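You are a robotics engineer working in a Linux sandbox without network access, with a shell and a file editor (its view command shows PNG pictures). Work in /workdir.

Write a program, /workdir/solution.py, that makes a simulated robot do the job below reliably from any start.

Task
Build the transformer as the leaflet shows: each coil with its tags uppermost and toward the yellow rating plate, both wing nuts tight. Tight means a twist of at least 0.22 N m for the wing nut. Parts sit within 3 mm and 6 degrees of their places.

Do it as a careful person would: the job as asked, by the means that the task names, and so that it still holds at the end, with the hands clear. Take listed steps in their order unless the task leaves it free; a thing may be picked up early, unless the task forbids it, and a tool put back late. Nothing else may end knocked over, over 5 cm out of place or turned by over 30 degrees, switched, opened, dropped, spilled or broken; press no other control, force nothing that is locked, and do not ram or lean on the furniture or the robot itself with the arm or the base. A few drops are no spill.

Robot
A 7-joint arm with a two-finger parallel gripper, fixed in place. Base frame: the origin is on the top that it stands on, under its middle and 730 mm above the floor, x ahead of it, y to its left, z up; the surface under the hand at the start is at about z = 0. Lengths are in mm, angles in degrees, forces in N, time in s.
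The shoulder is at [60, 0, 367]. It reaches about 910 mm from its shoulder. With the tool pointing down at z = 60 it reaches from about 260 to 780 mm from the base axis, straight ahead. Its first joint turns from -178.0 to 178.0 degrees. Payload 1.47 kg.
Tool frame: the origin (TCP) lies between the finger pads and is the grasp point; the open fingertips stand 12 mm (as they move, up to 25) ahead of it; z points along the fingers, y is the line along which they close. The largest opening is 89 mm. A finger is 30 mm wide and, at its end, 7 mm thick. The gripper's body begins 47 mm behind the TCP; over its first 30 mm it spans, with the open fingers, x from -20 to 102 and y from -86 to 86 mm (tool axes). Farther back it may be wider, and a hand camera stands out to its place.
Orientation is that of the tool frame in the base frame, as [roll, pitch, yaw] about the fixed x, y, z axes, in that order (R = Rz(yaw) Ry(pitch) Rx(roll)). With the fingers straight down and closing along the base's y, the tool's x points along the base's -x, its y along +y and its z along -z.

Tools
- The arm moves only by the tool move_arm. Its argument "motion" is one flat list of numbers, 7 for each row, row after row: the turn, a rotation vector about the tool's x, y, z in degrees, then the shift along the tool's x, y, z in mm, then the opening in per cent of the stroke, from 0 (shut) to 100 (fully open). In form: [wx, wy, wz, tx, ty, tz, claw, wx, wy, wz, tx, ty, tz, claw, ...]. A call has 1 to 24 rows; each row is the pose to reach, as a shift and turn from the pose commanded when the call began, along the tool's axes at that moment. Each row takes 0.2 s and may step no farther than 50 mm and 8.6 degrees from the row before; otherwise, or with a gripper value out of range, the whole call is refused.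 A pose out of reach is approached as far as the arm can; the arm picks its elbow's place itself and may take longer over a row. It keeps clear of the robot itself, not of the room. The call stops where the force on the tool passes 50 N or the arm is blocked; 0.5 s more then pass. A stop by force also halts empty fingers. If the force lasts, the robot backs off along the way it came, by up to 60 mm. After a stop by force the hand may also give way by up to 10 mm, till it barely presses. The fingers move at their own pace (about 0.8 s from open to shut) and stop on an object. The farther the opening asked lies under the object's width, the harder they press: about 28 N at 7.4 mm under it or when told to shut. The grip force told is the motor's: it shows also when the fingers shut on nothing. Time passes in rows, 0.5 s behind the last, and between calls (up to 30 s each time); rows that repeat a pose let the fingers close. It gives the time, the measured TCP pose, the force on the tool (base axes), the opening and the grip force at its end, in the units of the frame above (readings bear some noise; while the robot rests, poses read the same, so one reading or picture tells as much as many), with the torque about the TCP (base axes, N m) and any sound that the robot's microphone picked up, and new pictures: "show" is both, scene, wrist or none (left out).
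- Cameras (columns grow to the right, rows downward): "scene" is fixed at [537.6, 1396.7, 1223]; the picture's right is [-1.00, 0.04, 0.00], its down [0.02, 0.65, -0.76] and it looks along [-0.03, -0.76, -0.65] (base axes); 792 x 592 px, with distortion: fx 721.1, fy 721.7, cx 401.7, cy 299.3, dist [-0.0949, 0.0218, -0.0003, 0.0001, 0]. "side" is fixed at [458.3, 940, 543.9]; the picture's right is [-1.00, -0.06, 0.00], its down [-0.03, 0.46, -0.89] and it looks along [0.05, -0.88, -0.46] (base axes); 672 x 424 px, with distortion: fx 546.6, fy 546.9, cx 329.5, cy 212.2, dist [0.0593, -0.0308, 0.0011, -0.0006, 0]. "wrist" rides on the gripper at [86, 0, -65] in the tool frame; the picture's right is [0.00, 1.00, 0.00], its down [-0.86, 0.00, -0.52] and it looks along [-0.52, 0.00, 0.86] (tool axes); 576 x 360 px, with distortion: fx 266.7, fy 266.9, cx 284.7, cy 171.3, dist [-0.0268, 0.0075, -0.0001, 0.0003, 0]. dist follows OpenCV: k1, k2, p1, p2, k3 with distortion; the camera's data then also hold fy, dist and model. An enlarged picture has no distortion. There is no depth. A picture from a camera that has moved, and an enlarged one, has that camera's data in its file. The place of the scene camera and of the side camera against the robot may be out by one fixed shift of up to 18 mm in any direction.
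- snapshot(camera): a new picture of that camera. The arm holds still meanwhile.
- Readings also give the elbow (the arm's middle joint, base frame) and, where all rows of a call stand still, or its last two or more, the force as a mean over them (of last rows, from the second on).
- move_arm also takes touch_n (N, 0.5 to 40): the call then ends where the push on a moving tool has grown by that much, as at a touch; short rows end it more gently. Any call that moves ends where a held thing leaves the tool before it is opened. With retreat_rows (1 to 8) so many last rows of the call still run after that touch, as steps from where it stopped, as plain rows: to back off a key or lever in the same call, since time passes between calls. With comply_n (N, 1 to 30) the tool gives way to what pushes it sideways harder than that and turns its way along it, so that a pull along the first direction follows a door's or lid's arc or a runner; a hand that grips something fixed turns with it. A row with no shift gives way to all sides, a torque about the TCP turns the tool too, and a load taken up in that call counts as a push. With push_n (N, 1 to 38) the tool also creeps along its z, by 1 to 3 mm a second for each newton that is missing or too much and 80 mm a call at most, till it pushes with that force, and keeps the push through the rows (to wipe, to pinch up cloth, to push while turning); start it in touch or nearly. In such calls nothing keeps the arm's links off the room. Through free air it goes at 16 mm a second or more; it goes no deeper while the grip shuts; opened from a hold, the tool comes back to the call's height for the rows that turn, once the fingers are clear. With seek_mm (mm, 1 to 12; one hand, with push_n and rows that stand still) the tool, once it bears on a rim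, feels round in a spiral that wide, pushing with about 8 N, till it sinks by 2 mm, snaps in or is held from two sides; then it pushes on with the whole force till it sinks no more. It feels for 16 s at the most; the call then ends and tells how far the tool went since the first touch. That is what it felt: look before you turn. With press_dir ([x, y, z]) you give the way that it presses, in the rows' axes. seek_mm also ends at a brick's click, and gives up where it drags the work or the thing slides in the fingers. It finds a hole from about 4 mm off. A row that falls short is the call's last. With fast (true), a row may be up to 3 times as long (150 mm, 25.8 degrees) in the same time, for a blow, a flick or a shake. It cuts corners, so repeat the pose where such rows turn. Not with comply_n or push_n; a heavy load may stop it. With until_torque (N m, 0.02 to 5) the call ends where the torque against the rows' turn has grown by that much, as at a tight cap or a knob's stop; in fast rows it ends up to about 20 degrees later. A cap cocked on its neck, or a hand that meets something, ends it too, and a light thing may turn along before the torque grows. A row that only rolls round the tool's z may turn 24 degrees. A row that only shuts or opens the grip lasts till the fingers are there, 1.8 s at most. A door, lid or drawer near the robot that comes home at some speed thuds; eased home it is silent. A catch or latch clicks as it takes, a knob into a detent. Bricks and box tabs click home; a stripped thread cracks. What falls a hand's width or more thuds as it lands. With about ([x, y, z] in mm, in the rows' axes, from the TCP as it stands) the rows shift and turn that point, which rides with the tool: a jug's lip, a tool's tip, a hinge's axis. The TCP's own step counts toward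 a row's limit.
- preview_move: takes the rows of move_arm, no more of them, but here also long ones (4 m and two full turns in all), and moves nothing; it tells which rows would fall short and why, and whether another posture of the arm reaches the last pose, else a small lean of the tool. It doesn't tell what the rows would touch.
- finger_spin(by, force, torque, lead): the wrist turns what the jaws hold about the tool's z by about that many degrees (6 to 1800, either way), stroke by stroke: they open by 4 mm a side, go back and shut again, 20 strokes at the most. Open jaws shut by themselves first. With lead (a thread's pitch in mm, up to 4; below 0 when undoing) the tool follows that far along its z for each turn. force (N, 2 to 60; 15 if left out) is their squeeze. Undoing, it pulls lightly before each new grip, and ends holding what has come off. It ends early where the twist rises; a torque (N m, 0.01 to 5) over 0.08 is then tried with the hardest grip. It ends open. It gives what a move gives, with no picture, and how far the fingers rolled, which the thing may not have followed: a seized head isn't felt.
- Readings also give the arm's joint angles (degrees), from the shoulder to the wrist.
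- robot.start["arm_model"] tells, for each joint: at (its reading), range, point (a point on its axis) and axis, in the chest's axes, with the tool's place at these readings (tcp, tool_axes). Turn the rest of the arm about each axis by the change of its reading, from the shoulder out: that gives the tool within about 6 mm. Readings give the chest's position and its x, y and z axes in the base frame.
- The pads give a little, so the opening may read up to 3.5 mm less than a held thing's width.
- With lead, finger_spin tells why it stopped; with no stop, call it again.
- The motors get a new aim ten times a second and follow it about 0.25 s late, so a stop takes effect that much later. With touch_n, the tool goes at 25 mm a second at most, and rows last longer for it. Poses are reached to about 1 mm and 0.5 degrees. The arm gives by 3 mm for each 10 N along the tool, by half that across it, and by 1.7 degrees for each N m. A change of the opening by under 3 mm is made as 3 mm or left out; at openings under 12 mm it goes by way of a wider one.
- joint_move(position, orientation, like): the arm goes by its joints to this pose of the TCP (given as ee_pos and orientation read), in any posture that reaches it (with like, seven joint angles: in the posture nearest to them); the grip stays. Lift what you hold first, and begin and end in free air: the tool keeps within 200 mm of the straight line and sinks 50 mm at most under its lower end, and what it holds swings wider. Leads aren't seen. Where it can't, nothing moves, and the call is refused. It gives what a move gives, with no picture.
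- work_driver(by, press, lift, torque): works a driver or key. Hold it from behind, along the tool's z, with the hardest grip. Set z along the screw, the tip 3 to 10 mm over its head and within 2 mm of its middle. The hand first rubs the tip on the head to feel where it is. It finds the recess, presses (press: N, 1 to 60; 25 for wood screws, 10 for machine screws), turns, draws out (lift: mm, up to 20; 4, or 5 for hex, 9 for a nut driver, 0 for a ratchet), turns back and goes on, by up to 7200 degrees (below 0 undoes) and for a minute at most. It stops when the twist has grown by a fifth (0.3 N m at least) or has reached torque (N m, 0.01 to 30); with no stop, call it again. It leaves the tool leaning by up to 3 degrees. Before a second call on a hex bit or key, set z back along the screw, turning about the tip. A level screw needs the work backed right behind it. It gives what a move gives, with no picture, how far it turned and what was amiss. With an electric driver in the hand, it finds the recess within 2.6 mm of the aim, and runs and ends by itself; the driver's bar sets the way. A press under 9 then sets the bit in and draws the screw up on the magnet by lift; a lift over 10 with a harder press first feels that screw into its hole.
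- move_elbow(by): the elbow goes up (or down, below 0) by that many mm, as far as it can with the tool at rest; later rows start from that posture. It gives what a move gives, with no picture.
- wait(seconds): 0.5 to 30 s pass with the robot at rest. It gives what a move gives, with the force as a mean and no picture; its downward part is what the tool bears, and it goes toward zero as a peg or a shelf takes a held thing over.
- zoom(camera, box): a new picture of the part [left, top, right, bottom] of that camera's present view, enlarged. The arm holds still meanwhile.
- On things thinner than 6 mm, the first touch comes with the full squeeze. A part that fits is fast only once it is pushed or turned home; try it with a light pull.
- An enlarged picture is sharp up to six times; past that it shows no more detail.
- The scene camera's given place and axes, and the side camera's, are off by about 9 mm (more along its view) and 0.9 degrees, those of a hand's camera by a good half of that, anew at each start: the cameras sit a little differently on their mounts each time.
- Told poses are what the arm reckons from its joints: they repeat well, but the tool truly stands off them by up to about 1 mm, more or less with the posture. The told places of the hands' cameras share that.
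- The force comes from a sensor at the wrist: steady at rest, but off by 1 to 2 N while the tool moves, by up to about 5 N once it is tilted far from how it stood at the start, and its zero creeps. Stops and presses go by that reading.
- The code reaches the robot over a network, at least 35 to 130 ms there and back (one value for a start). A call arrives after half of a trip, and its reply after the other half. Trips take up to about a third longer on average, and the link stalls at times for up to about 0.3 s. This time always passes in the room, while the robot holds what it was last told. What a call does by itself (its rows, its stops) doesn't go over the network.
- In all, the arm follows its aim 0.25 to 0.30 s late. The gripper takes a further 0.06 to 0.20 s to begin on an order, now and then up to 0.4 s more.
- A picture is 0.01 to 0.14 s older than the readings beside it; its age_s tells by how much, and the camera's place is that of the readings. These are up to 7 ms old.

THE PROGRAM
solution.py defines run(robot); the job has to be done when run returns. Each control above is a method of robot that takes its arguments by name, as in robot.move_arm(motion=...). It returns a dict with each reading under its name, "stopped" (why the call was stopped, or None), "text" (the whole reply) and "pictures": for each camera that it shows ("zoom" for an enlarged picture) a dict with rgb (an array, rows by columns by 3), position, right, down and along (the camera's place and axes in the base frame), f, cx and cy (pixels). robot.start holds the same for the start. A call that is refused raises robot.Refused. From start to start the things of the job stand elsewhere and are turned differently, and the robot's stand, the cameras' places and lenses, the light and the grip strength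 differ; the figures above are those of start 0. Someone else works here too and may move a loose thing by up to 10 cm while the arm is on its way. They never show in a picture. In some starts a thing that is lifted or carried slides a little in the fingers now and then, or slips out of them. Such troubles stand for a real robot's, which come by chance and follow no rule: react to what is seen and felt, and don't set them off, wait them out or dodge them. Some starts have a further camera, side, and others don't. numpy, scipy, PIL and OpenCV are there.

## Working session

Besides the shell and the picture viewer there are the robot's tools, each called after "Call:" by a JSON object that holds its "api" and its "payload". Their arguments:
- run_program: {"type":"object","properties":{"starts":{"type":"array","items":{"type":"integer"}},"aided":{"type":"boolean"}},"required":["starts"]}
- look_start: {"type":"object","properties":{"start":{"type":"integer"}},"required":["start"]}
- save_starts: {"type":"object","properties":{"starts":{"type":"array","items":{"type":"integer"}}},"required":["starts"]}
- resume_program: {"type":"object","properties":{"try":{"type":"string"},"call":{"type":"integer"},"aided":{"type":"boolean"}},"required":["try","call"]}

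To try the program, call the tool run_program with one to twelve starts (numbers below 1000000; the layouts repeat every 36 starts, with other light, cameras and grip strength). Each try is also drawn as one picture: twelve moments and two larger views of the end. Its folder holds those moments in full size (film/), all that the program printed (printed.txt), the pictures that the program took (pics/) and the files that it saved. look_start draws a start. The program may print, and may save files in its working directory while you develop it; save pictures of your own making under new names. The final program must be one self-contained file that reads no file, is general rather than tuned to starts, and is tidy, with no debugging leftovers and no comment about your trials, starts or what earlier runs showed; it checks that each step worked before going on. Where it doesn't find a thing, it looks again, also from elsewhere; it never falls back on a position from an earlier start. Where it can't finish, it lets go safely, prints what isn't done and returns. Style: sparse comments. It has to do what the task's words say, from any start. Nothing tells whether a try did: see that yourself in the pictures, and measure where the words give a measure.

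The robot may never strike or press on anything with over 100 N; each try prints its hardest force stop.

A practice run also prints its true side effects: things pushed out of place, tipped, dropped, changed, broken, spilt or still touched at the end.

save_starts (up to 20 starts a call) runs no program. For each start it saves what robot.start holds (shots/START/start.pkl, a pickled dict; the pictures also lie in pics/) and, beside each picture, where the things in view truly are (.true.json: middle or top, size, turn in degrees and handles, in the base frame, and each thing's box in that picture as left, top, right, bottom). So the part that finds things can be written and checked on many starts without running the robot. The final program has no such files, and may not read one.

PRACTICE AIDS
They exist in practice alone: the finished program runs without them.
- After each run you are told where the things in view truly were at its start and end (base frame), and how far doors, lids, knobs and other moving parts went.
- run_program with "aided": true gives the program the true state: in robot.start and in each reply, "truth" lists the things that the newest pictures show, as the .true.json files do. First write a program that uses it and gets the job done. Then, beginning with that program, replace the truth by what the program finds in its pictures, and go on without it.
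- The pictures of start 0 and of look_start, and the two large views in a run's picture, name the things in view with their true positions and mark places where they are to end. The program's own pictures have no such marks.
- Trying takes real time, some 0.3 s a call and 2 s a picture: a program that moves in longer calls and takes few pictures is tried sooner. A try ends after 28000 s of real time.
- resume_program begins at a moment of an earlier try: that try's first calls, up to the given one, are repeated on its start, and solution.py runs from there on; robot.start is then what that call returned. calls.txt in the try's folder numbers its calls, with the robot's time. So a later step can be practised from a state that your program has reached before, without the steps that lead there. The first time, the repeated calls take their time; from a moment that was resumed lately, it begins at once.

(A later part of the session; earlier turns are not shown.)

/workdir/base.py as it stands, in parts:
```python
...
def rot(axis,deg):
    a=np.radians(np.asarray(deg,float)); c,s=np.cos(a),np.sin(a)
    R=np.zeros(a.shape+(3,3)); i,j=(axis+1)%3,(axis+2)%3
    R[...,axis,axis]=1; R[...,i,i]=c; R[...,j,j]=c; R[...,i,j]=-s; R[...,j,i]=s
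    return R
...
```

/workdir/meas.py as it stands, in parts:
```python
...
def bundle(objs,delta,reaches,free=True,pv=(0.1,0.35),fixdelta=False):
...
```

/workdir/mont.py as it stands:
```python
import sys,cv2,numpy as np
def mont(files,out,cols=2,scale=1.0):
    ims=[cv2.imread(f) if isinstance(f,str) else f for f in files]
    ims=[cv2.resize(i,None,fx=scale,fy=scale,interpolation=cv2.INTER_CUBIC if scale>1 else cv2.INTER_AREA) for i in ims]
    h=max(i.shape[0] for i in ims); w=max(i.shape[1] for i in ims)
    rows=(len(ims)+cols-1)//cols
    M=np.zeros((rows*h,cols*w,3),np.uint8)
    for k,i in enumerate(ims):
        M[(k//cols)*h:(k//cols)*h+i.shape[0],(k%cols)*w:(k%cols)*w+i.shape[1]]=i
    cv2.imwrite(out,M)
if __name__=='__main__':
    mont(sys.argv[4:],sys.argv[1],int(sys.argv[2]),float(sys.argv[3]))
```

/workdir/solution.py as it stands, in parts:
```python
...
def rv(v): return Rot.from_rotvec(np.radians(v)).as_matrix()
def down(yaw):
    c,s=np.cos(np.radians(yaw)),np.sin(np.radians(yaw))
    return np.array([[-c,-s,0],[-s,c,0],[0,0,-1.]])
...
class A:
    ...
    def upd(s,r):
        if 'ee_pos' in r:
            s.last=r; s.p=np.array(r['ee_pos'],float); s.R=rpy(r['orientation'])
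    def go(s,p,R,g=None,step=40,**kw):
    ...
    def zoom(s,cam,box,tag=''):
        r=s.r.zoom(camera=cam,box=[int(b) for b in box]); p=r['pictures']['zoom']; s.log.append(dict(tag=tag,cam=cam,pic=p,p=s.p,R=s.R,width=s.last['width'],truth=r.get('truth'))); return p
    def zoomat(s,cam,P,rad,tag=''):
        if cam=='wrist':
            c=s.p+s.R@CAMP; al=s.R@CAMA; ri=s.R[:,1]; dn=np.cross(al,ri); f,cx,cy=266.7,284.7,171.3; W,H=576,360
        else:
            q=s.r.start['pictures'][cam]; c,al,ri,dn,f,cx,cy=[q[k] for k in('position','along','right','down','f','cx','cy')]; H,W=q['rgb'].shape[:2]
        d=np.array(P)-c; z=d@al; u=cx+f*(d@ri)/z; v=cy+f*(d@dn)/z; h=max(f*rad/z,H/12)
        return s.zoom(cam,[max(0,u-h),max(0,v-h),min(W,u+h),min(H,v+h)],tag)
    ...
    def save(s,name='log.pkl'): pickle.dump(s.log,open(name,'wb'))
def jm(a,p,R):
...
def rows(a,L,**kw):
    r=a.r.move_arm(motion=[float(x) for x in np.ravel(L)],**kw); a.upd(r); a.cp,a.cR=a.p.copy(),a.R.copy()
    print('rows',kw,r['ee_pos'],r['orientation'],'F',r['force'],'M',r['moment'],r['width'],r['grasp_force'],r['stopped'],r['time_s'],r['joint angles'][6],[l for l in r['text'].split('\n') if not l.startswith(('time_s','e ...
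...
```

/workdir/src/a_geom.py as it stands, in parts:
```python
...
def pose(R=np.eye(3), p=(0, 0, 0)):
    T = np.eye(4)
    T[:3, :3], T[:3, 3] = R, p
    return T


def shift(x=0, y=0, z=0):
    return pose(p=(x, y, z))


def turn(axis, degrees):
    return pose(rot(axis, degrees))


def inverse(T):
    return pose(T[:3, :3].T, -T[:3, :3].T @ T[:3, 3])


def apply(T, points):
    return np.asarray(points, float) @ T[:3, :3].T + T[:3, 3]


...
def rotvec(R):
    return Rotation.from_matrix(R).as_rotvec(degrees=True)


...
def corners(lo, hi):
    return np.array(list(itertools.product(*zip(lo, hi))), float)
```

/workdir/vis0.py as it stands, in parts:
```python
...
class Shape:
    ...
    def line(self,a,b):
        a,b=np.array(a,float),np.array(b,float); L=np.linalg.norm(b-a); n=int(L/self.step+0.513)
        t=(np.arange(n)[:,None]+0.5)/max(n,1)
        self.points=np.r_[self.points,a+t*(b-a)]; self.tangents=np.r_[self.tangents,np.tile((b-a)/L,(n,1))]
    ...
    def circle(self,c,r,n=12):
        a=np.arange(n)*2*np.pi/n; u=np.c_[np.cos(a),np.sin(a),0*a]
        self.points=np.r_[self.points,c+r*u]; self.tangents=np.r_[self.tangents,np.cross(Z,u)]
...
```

View /workdir/v/a.png

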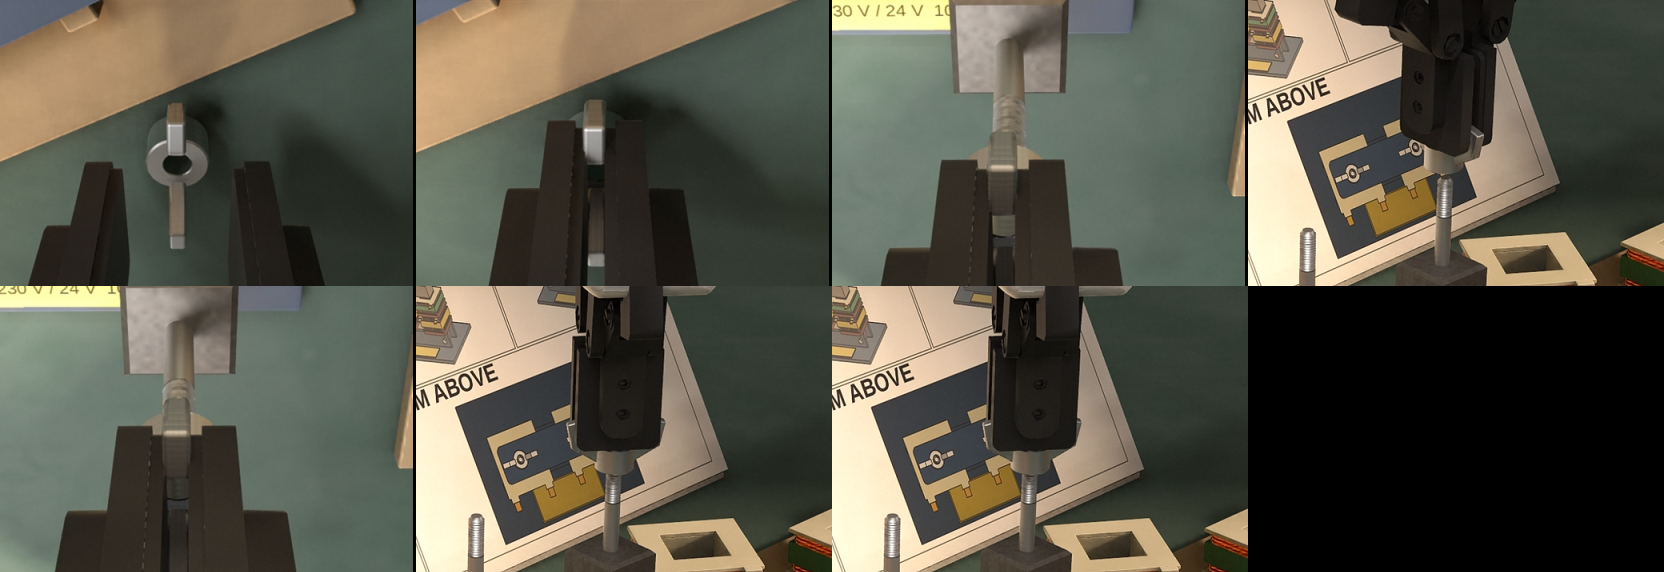

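```bash
cd /workdir; sed -i '/^def run/,$d' solution.py; cp solution.py base2.py; cat >> solution.py <<'E'
def run(robot):
    t=time.time()
    a=A(robot)
    r=robot.finger_spin(by=360,force=15,torque=0.3,lead=1); print(r['text']); a.upd(r)
    a.zoomat('side',[420,24.8,143],25,'spun')
    rows(a,[[0,0,0,0,0,0,55]]); a.g=55
    a.zoomat('wrist',[420,24.8,143],30,'open')
    a.go(a.p+[0,0,60],a.R)
    jm(a,[445,50,200],down(135))
    rng=np.random.default_rng(0)
    for i in range(12):
        d=rng.normal(0,[0.5,0.5,0.5])*(1 if i%4 else 4); w=rng.normal(0,0.3,3)*(i>=6)
        a.go(a.cp+d,a.cR@rv(w))
        a.zoom('wrist',[120,0,456,210],'step'); a.log[-1].update(cp=a.cp,cR=a.cR)
    print('real',time.time()-t)
    a.save()
E
```

```text
(no output)
```

Call:
{"api": "resume_program", "payload": {"try": "runs/007_start0", "call": 24, "aided": true}}

```text
start 0: the program crashed; ended at 66 s after 1 calls; force stops 0; side effects: none; picture: runs/008_start0/film.png
truly, at the start (base frame, mm): fibre collar middle [534.0, 195.0, 19.0], turned -135.0 degrees; fibre collar middle [590.0, 251.0, 19.0], turned -135.0 degrees; yellow coil middle [685.0, 393.0, 19.0], turned -172.0 degrees; green coil middle [617.0, 178.0, 21.0], turned -144.0 degrees; fibre collar middle [277.0, -23.0, 19.0], turned -133.0 degrees; fibre collar middle [222.0, -81.0, 19.0], turned -133.0 degrees; yellow coil middle [377.0, -113.0, 24.0], turned -167.0 degrees; green coil middle [295.0, -150.0, 21.0], turned -133.0 degrees; laminated yoke middle [735.0, 151.0, 16.0], turned 48.0 degrees; clamp strap middle [222.0, -205.0, 20.0], turned -43.0 degrees; wing nut middle [787.0, 295.0, 8.0], turned 141.0 degrees; wing nut middle [193.0, -265.0, 11.0], turned -160.0 degrees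; transformer core middle [445.0, 50.0, 70.0], turned -135.0 degrees; transformer leaflet middle [565.0, -187.0, 133.0], turned -132.0 degrees; yoke board middle [252.0, -116.0, 10.0], turned -133.0 degrees; coil board middle [626.0, 223.0, 10.0], turned -135.0 degrees
truly, at the end (base frame, mm): fibre collar middle [534.0, 195.0, 19.0], turned -135.0 degrees; fibre collar middle [590.0, 251.0, 19.0], turned -135.0 degrees; yellow coil middle [685.0, 393.0, 19.0], turned -172.0 degrees; green coil middle [617.0, 178.0, 21.0], turned -144.0 degrees; fibre collar middle [277.0, -23.0, 19.0], turned -133.0 degrees; fibre collar middle [222.0, -81.0, 19.0], turned -133.0 degrees; yellow coil middle [377.0, -113.0, 24.0], turned -167.0 degrees; green coil middle [295.0, -150.0, 21.0], turned -133.0 degrees; laminated yoke middle [735.0, 151.0, 16.0], turned 48.0 degrees; clamp strap middle [222.0, -205.0, 20.0], turned -43.0 degrees; wing nut middle [787.0, 295.0, 8.0], turned 141.0 degrees; wing nut middle [420.0, 24.0, 150.0], turned -171.0 degrees; transformer core middle [445.0, 49.0, 70.0], turned -135.0 degrees; transformer leaflet middle [565.0, -187.0, 133.0], turned -132.0 degrees; yoke board middle [252.0, -116.0, 10.0], turned -133.0 degrees; coil board middle [626.0, 223.0, 10.0], turned -135.0 degrees
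time_s: 65.6
ee_pos: [419.8, 24.2, 174.8]
orientation: [179.8, 0.4, 8.7]
force: [0.2, 0.1, -0.1]
mean force: [0.43, 0.14, 0.07]
moment: [-0.01, 0.04, -0.01]
width: 12.8
grasp_force: 0.1
joint angles: [7.0, -4.2, -3.1, 150.3, -0.9, 34.3, -4.1]
elbow: [91.2, 1.0, 663.1]
chest position: [0.0, -0.0, 367.1]
chest axes: [[1.0, 0.0, 0.0], [0.0, 1.0, 0.0], [0.0, 0.0, 1.0]]
fingers rolled: 360.0
strokes: 4
Traceback (most recent call last):
  File "solution.py", line 118, in run
    a.zoomat('side',[420,24.8,143],25,'spun')
    ~~~~~~~~^^^^^^^^^^^^^^^^^^^^^^^^^^^^^^^^^
  File "solution.py", line 77, in zoomat
    q=s.r.start['pictures'][cam]; c,al,ri,dn,f,cx,cy=[q[k] for k in('position','along','right','down','f','cx','cy')]; H,W=q['rgb'].shape[:2]
      ~~~~~~~~~~~~~~~~~~~~~^^^^^
KeyError: 'side'
```

```bash
cd /workdir; cp base2.py solution.py; cat >> solution.py <<'E'
def run(robot):
    t=time.time()
    a=A(robot)
    rows(a,[[0,0,0,0,0,0,55]])
    for k in range(5):
        rows(a,[[0,0,-22.5*i,0,0,0,55] for i in range(1,9)])
        rows(a,[[0,0,0,0,0,0,0]])
        rows(a,[[0,0,22.5*i,0,0,0.5*i/8,0] for i in range(1,9)],until_torque=0.15)
        rows(a,[[0,0,0,0,0,0,55]])
    print('real',time.time()-t)
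    a.g=55
    a.zoomat('wrist',[420,24.8,143],30,'open')
    a.go(a.p+[0,0,60],a.R)
    jm(a,[445,50,200],down(135))
    rng=np.random.default_rng(0)
    for i in range(12):
        d=rng.normal(0,[0.5,0.5,0.5])*(1 if i%4 else 4); w=rng.normal(0,0.3,3)*(i>=6)
        a.go(a.cp+d,a.cR@rv(w))
        a.zoom('wrist',[120,0,456,210],'step'); a.log[-1].update(cp=a.cp,cR=a.cR)
    print('real',time.time()-t)
    a.save()
E
```

```text
(no output)
```

Call:
{"api": "resume_program", "payload": {"try": "runs/007_start0", "call": 24, "aided": true}}

```text
start 0: the program ran to its end; ended at 85 s after 48 calls; force stops 0; side effects: none; picture: runs/009_start0/film.png
truly, at the start (base frame, mm): fibre collar middle [534.0, 195.0, 19.0], turned -135.0 degrees; fibre collar middle [590.0, 251.0, 19.0], turned -135.0 degrees; yellow coil middle [685.0, 393.0, 19.0], turned -172.0 degrees; green coil middle [617.0, 178.0, 21.0], turned -144.0 degrees; fibre collar middle [277.0, -23.0, 19.0], turned -133.0 degrees; fibre collar middle [222.0, -81.0, 19.0], turned -133.0 degrees; yellow coil middle [377.0, -113.0, 24.0], turned -167.0 degrees; green coil middle [295.0, -150.0, 21.0], turned -133.0 degrees; laminated yoke middle [735.0, 151.0, 16.0], turned 48.0 degrees; clamp strap middle [222.0, -205.0, 20.0], turned -43.0 degrees; wing nut middle [787.0, 295.0, 8.0], turned 141.0 degrees; wing nut middle [193.0, -265.0, 11.0], turned -160.0 degrees; transformer core middle [445.0, 50.0, 70.0], turned -135.0 degrees; transformer leaflet middle [565.0, -187.0, 133.0], turned -132.0 degrees; yoke board middle [252.0, -116.0, 10.0], turned -133.0 degrees; coil board middle [626.0, 223.0, 10.0], turned -135.0 degrees
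truly, at the end (base frame, mm): fibre collar middle [534.0, 195.0, 19.0], turned -135.0 degrees; fibre collar middle [590.0, 251.0, 19.0], turned -135.0 degrees; yellow coil middle [685.0, 393.0, 19.0], turned -172.0 degrees; green coil middle [617.0, 178.0, 21.0], turned -144.0 degrees; fibre collar middle [277.0, -23.0, 19.0], turned -133.0 degrees; fibre collar middle [222.0, -81.0, 19.0], turned -133.0 degrees; yellow coil middle [377.0, -113.0, 24.0], turned -167.0 degrees; green coil middle [295.0, -150.0, 21.0], turned -133.0 degrees; laminated yoke middle [735.0, 151.0, 16.0], turned 48.0 degrees; clamp strap middle [222.0, -205.0, 20.0], turned -43.0 degrees; wing nut middle [787.0, 295.0, 8.0], turned 141.0 degrees; wing nut middle [419.0, 24.0, 147.0], turned -171.0 degrees; transformer core middle [445.0, 50.0, 70.0], turned -135.0 degrees; transformer leaflet middle [565.0, -187.0, 133.0], turned -132.0 degrees; coil board middle [626.0, 223.0, 10.0], turned -135.0 degrees; yoke board middle [252.0, -116.0, 10.0], turned -133.0 degrees
 None 58.0 -4.4 ['mean force: [-0.09, -0.73, 0.17]']
rows {'until_torque': 0.15} [418.4, 24.2, 174.2] [-179.9, -0.3, -171.3] F [-4.9, -2.9, 2.7] M [-0.05, -0.06, 0.03] 4.0 25.8 None 60.2 174.7 []
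rows {} [418.5, 24.3, 174.2] [-179.9, -0.2, -171.5] F [0.2, 0.4, 0.1] M [-0.05, 0.02, 0.0] 48.4 0.1 None 62.1 174.9 ['mean force: [-0.07, -0.07, 0.12]']
rows {} [420.3, 24.7, 174.4] [179.7, 0.0, 9.3] F [-0.2, 0.1, 0.1] M [-0.03, -0.03, -0.01] 48.4 0.1 None 64.3 -4.7 []
rows {} [420.4, 24.8, 174.4] [179.6, 0.0, 8.8] F [0.1, -0.7, 0.3] M [-0.09, 0.0, 0.0] 4.0 26.1 None 65.7 -4.1 ['mean force: [0.06, -0.33, 0.22]']
rows {'until_torque': 0.15} [418.1, 24.3, 173.8] [-179.9, -0.4, -171.3] F [-4.6, -2.2, 2.2] M [-0.04, -0.09, 0.04] 4.0 26.0 None 68.0 174.7 []
rows {} [418.2, 24.5, 173.9] [-179.9, -0.3, -171.5] F [0.1, 0.3, 0.2] M [-0.04, 0.02, 0.01] 48.8 0.0 None 69.6 174.9 ['mean force: [0.0, 0.05, 0.16]']
real 53.50666642189026
go [418.2  24.5 233.9] err [ 1.3  0.  -0. ] 0.51 None [-3.5, -13.0, 7.4, 147.1, 2.1, 46.0, 173.3] 48.8 70.8
jm [445  50 200] [ 0.5  0.4 -0.5] 0.24 [-12.  -4.  19. 144.   2.  39.  51.] [-7.8, -3.3, 15.4, 143.9, 1.2, 39.3, 51.4] None 3.2
go [445.3  49.7 201.3] err [0.15 0.46 0.22] 0.17 None [-7.8, -3.6, 15.4, 143.9, 1.3, 39.7, 51.4] 48.8 74.8
go [445.9  50.2 200.9] err [-0.5  -0.11  0.57] 0.17 None [-7.8, -3.6, 15.4, 143.9, 1.3, 39.7, 51.4] 48.8 75.8
go [444.7  50.1 200.3] err [-0.14  0.   -0.21] 0.17 None [-7.8, -3.6, 15.4, 144.1, 1.3, 39.4, 51.4] 48.8 76.7
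go [444.9  50.6 200.2] err [-0.45 -0.52  0.06] 0.17 None [-7.8, -3.6, 15.4, 144.1, 1.3, 39.4, 51.4] 48.8 77.6
go [446.8  50.8 198.8] err [-0.15  0.39  0.45] 0.17 None [-7.8, -3.0, 15.4, 143.7, 1.1, 39.3, 51.7] 48.8 78.6
go [446.2  50.7 198.7] err [0.35 0.4  0.52] 0.17 None [-7.8, -3.0, 15.4, 143.7, 1.1, 39.3, 51.7] 48.8 79.5
go [445.9  50.6 199.1] err [-0.12  0.26  0.23] 0.24 None [-7.8, -3.3, 15.3, 144.0, 1.9, 39.1, 51.3] 48.8 80.4
go [446.6  51.  199.2] err [ 0.21 -0.13  0.  ] 0.3 None [-7.9, -3.1, 15.3, 143.8, 1.8, 39.1, 51.9] 48.8 81.4
go [450.2  53.7 199.9] err [-0.1   0.34 -0.81] 0.19 None [-7.7, -2.3, 15.6, 142.9, 0.8, 39.4, 53.8] 48.8 82.3
go [449.6  53.9 200.1] err [-0.35 -0.06  0.57] 0.2 None [-7.7, -2.7, 15.5, 143.1, 1.7, 39.4, 52.4] 48.8 83.2
go [449.3  53.3 201. ] err [ 0.26 -0.27  0.3 ] 0.28 None [-7.8, -2.9, 15.4, 143.1, 1.8, 39.6, 52.1] 48.8 84.2
go [450.1  53.9 201.3] err [ 0.27  0.27 -0.32] 0.36 None [-7.7, -2.3, 15.6, 142.3, 0.9, 40.4, 53.1] 48.8 85.1
real 79.62450218200684
```

```bash
cd /workdir; R=$(ls -d runs/*/ | tail -1); echo $R; grep -v '^go' $R/printed.txt | cut -c1-200; cat > meas3.py <<'E'
from meas import *
import sys
L=[l for l in pickle.load(open(sys.argv[1]+'log.pkl','rb')) if l['tag']=='step']
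d={'bx': 79.38, 'by': 54.64, 'bz': 7.74, 'px': 36.34, 'py0': -51.87, 'py1': -23.66, 'leg': 12.5, 'cy': 16.33, 'cx': 61.53, 'cz': 33.91, 'sx': 36.0, 'ch': 1.5, 'lz': 104.84, 'sr': 2.94, 'sz': 141.0, 'tr': 1.99}
dl=np.array([-0.04,-0.07,0.01,2.08,-3.22,4.55])
M=pose(rot(1,-31.2)@np.array([[0,-1,0],[1,0,0],[0,0,1]]),(86.4,0,-64.3))
T0=shift(445.5,49.7,0)@turn(2,-135); out=[]
for l in L:
    p=Pic(l['pic']); o=dict(fn=core,d=d,T=T0,pics=[p])
    bundle([o],dl,[3,2,1.5,1,0.7,0.5],fixdelta=True,pv=(1e-4,1e-4))
    tool=T0@inverse(o['T'])@p.told@inverse(M)@shift(z=60)
    row=[]
    for A in (pose(l['cR'],l['cp']),pose(l['R'],l['p']),p.told@inverse(M)):
        E=inverse(A@shift(z=60))@tool; row+=[*E[:3,3],*rotvec(E[:3,:3])]
    out.append(row)
out=np.array(out); print(out-out.mean(0)); print(out.std(0))
E
python3 meas3.py $R
```

```text
runs/009_start0/
rows {} [420.4, 24.4, 176.2] [-179.8, -0.1, -171.2] F [0.0, 0.1, -0.1] M [-0.02, 0.01, -0.02] 48.4 0.1 None 31.7 175.2 ['mean force: [0.15, -0.25, -0.49]']
rows {} [420.3, 24.7, 176.1] [179.6, 0.1, 9.1] F [-0.1, 0.3, -0.1] M [-0.04, -0.01, -0.02] 48.4 0.0 None 34.0 -3.8 []
rows {} [420.6, 24.5, 176.3] [179.6, 0.0, 9.0] F [-0.5, -1.5, 0.1] M [-0.04, -0.1, 0.01] 4.0 26.1 None 35.4 -3.6 ['mean force: [-0.24, -0.49, 0.22]']
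rows {'until_torque': 0.15} [419.2, 24.3, 175.9] [-179.8, -0.2, -171.4] F [-2.8, -3.3, 1.6] M [-0.03, -0.12, 0.02] 4.0 26.1 None 37.6 175.3 []
rows {} [420.4, 24.7, 176.2] [-179.7, -0.2, -171.2] F [-0.1, 0.1, 0.0] M [-0.01, -0.03, -0.01] 49.2 0.0 None 39.0 175.3 ['mean force: [-0.49, -0.59, 0.41]']
rows {} [420.5, 24.9, 176.2] [179.8, 0.1, 9.0] F [-0.1, 0.0, 0.2] M [0.0, -0.02, 0.0] 49.2 0.1 None 41.3 -4.1 []
rows {} [420.2, 24.4, 176.0] [179.7, 0.1, 8.8] F [-0.2, -1.5, 0.3] M [-0.05, 0.01, 0.0] 4.0 25.4 None 42.7 -3.9 ['mean force: [-0.07, -0.61, 0.28]']
rows {'until_torque': 0.15} [419.2, 24.2, 175.3] [-179.9, -0.2, -171.4] F [-3.3, -3.1, 1.8] M [-0.07, -0.12, 0.04] 4.0 25.9 None 44.9 175.0 []
rows {} [420.5, 24.5, 175.3] [-179.8, -0.1, -171.2] F [0.1, 0.3, 0.2] M [-0.05, 0.02, 0.01] 48.4 0.1 None 46.4 175.0 ['mean force: [-0.67, -0.57, 0.43]']
rows {} [420.6, 24.6, 175.4] [179.8, -0.1, 9.0] F [0.0, 0.3, 0.1] M [-0.05, 0.0, 0.0] 48.4 0.0 None 48.6 -4.4 []
rows {} [420.9, 24.4, 175.3] [179.8, 0.3, 9.0] F [-0.3, -1.3, 0.4] M [-0.04, 0.03, 0.0] 4.0 25.6 None 50.0 -4.4 ['mean force: [-0.32, -0.44, 0.39]']
rows {'until_torque': 0.15} [418.3, 24.0, 174.9] [-179.9, -0.3, -171.4] F [-4.3, -2.6, 2.2] M [-0.02, -0.06, 0.02] 4.0 26.1 None 52.5 174.9 []
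rows {} [418.4, 24.1, 174.9] [-179.9, -0.3, -171.6] F [0.1, 0.2, 0.1] M [-0.03, 0.01, 0.0] 49.2 0.0 None 54.3 175.1 ['mean force: [0.01, 0.06, 0.22]']
rows {} [420.5, 25.3, 174.9] [179.8, 0.1, 9.1] F [0.0, 0.0, -0.1] M [-0.01, 0.0, -0.01] 49.2 0.1 None 56.6 -4.5 []
rows {} [420.5, 24.9, 174.8] [179.8, 0.1, 9.0] F [-0.1, -1.7, 0.2] M [-0.07, -0.01, 0.01] 4.0 26.2 None 58.0 -4.4 ['mean force: [-0.09, -0.73, 0.17]']
rows {'until_torque': 0.15} [418.4, 24.2, 174.2] [-179.9, -0.3, -171.3] F [-4.9, -2.9, 2.7] M [-0.05, -0.06, 0.03] 4.0 25.8 None 60.2 174.7 []
rows {} [418.5, 24.3, 174.2] [-179.9, -0.2, -171.5] F [0.2, 0.4, 0.1] M [-0.05, 0.02, 0.0] 48.4 0.1 None 62.1 174.9 ['mean force: [-0.07, -0.07, 0.12]']
rows {} [420.3, 24.7, 174.4] [179.7, 0.0, 9.3] F [-0.2, 0.1, 0.1] M [-0.03, -0.03, -0.01] 48.4 0.1 None 64.3 -4.7 []
rows {} [420.4, 24.8, 174.4] [179.6, 0.0, 8.8] F [0.1, -0.7, 0.3] M [-0.09, 0.0, 0.0] 4.0 26.1 None 65.7 -4.1 ['mean force: [0.06, -0.33, 0.22]']
rows {'until_torque': 0.15} [418.1, 24.3, 173.8] [-179.9, -0.4, -171.3] F [-4.6, -2.2, 2.2] M [-0.04, -0.09, 0.04] 4.0 26.0 None 68.0 174.7 []
rows {} [418.2, 24.5, 173.9] [-179.9, -0.3, -171.5] F [0.1, 0.3, 0.2] M [-0.04, 0.02, 0.01] 48.8 0.0 None 69.6 174.9 ['mean force: [0.0, 0.05, 0.16]']
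real 53.50666642189026
jm [445  50 200] [ 0.5  0.4 -0.5] 0.24 [-12.  -4.  19. 144.   2.  39.  51.] [-7.8, -3.3, 15.4, 143.9, 1.2, 39.3, 51.4] None 3.2
real 79.62450218200684
[[ 0.   -0.26 -0.11 -0.1   0.05 -0.02  0.07  0.07 -0.02 -0.02 -0.01 -0.02  0.15 -0.02 -0.14 -0.03 -0.   -0.02]
 [-0.12  0.51 -0.4  -0.1   0.06 -0.   -0.   -0.02  0.04 -0.02  0.    0.    0.16 -0.04 -0.17 -0.03  0.02 -0.  ]
 [ 0.51  0.11 -0.04 -0.06 -0.46 -0.01  0.45 -0.09 -0.38  0.01 -0.52  0.    0.57  0.02 -0.32  0.   -0.52  0.01]
 [ 0.8   0.61 -0.22 -0.08 -0.47 -0.04  0.59 -0.17 -0.29 -0.   -0.53 -0.04  0.57 -0.06 -0.33 -0.01 -0.54 -0.03]
 [-0.33 -0.2  -0.17 -0.06  0.28 -0.05 -0.1  -0.13  0.14  0.01  0.22 -0.04 -0.18 -0.08  0.11 -0.01  0.22 -0.02]
 [-0.03 -0.5  -0.23 -0.06  0.32 -0.02 -0.16 -0.08  0.16  0.02  0.26 -0.01 -0.17 -0.08  0.12 -0.    0.26 -0.01]
 [ 0.35  0.11 -0.37 -0.15 -0.43  0.1   0.38  0.06 -0.27 -0.03 -0.57  0.06  0.44 -0.03 -0.39 -0.01 -0.53  0.06]
 [-0.36  0.05  0.44 -0.04 -0.04 -0.08 -0.38  0.05  0.3  -0.02  0.25 -0.03 -0.49  0.05  0.37 -0.01  0.29 -0.04]
 [-0.39 -0.15  0.93 -0.03  0.18  0.31 -0.18 -0.08 -0.02  0.03  0.17  0.06 -0.24 -0.03  0.28  0.01  0.19  0.06]
 [-0.37  0.1   0.02  0.15  0.3  -0.03 -0.33 -0.09  0.45  0.02  0.24  0.02 -0.34  0.01  0.19  0.04  0.25  0.02]
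 [ 0.05  0.14 -0.08  0.29  0.14  0.03 -0.28  0.4   0.09  0.02  0.28 -0.   -0.22  0.14  0.15  0.01  0.21 -0.01]
 [-0.11 -0.51  0.25  0.23  0.07 -0.19 -0.05  0.09 -0.2  -0.01  0.22 -0.01 -0.26  0.12  0.12  0.04  0.18 -0.  ]]
[0.36 0.33 0.36 0.14 0.28 0.11 0.3  0.15 0.24 0.02 0.32 0.03 0.35 0.07 0.25 0.02 0.32 0.03]
```

```bash
cd /workdir
cat > room.py <<'E'
from vis0 import *
import pickle,json
from mont import mont
def proj(c,P):
    d=np.atleast_2d(P)-c['position']; z=d@c['along']; x=d@c['right']/z; y=d@c['down']/z
    if 'dist' in c:
        k1,k2,p1,p2,k3=c['dist']; r2=x*x+y*y; k=1+k1*r2+k2*r2*r2
        x,y=x*k+2*p1*x*y+p2*(r2+2*x*x),y*k+p1*(r2+2*y*y)+2*p2*x*y
    return np.c_[c['cx']+c['f']*x,c['cy']+c.get('fy',c['f'])*y]
def truth(s):
    T={}
    for c in ('scene','side','wrist'):
        for th in json.load(open(f'/workdir/shots/{s}/pics/000_{c}.true.json'))['things']: T[(th['name'],tuple(th['centre']))]=th
    return list(T.values())
if __name__=='__main__':
  ims=[]
  for s,cam in ((0,'scene'),(35,'side'),(3,'side'),(31,'side'),(12,'side'),(17,'side')):
    c=pickle.load(open(f'shots/{s}/start.pkl','rb'))['pictures'][cam]; co=[t for t in truth(s) if 'core' in t['name']][0]
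    T=shift(*co['centre'][:2])@turn(2,co['yaw']); im=c['rgb'][:424,:672,::-1].copy()
    for v,z,col in ((430,0,(0,0,255)),(200,600,(0,255,0)),(430,600,(255,0,0)),(-270,0,(0,255,255))):
        uv=proj(c,apply(T,[(u,v,z) for u in range(-700,701,50)]))
        for p in uv: cv2.circle(im,(int(p[0]),int(p[1])),2,col,-1)
    ims.append(im); print(s,apply(inverse(T),[0,0,0]))
  mont(ims,'v/a.png',3,0.9)
E
python3 room.py
cat > grip.py <<'E'
from room import *
def tip(w): return np.sqrt(55**2-(w/2-8.94)**2)-30.04
def boxes(w):
    h,t=w/2,tip(w); B=[]
    for x,y0,y1,z0,z1 in ((15,h,h+7,t-40,t),(8.5,h+7,h+13,t-40,t-6),(14,h-2,h+17,t-54,t-36),(7,h+13,h+30,t-68,t-44),(6,h+25,h+42,t-92,t-58)):
        B+=[(-x,x,y0,y1,z0,z1),(-x,x,-y1,-y0,z0,z1)]
    B+=[(-22,22,-50,50,-77,-47),(-36,36,-55,55,-150,-77),(-50,-25,-15,15,-125,-80),(-40,40,-40,40,-250,-150),(70,112,-16,16,-95,-55),(30,85,-6,6,-125,-75)]
    return B
L=pickle.load(open('runs/005_start0/log.pkl','rb')); ims=[]
import sys
off=np.array([float(x) for x in sys.argv[1:4]])
for i in (0,4,10,12):
    l=L[i]; im=cv2.resize(l['pic']['rgb'][...,::-1],None,fx=1.4,fy=1.4); im=(255*(im/255.)**0.55).astype(np.uint8); T=pose(l['R'],l['p']+off)
    for b in boxes(l['width']):
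        C=corners(b[0::2],b[1::2]); uv=proj(l['pic'],apply(T,C))*1.4
        for a in range(8):
            for k in (1,2,4):
                if a&k==0: cv2.line(im,tuple(uv[a].astype(int)),tuple(uv[a|k].astype(int)),(0,255,0),1)
    ims.append(im[:,60:900])
mont(ims,'v/b.png',2)
E
python3 grip.py 0 0 0
```

```text
0 [ 350.01785669 -279.30717857    0.        ]
35 [ 350. -280.    0.]
3 [ 149.90663761 -280.01428535    0.        ]
31 [ 300.520382   -229.80970389    0.        ]
12 [ 350. -280.    0.]
17 [ 250. -280.    0.]
```

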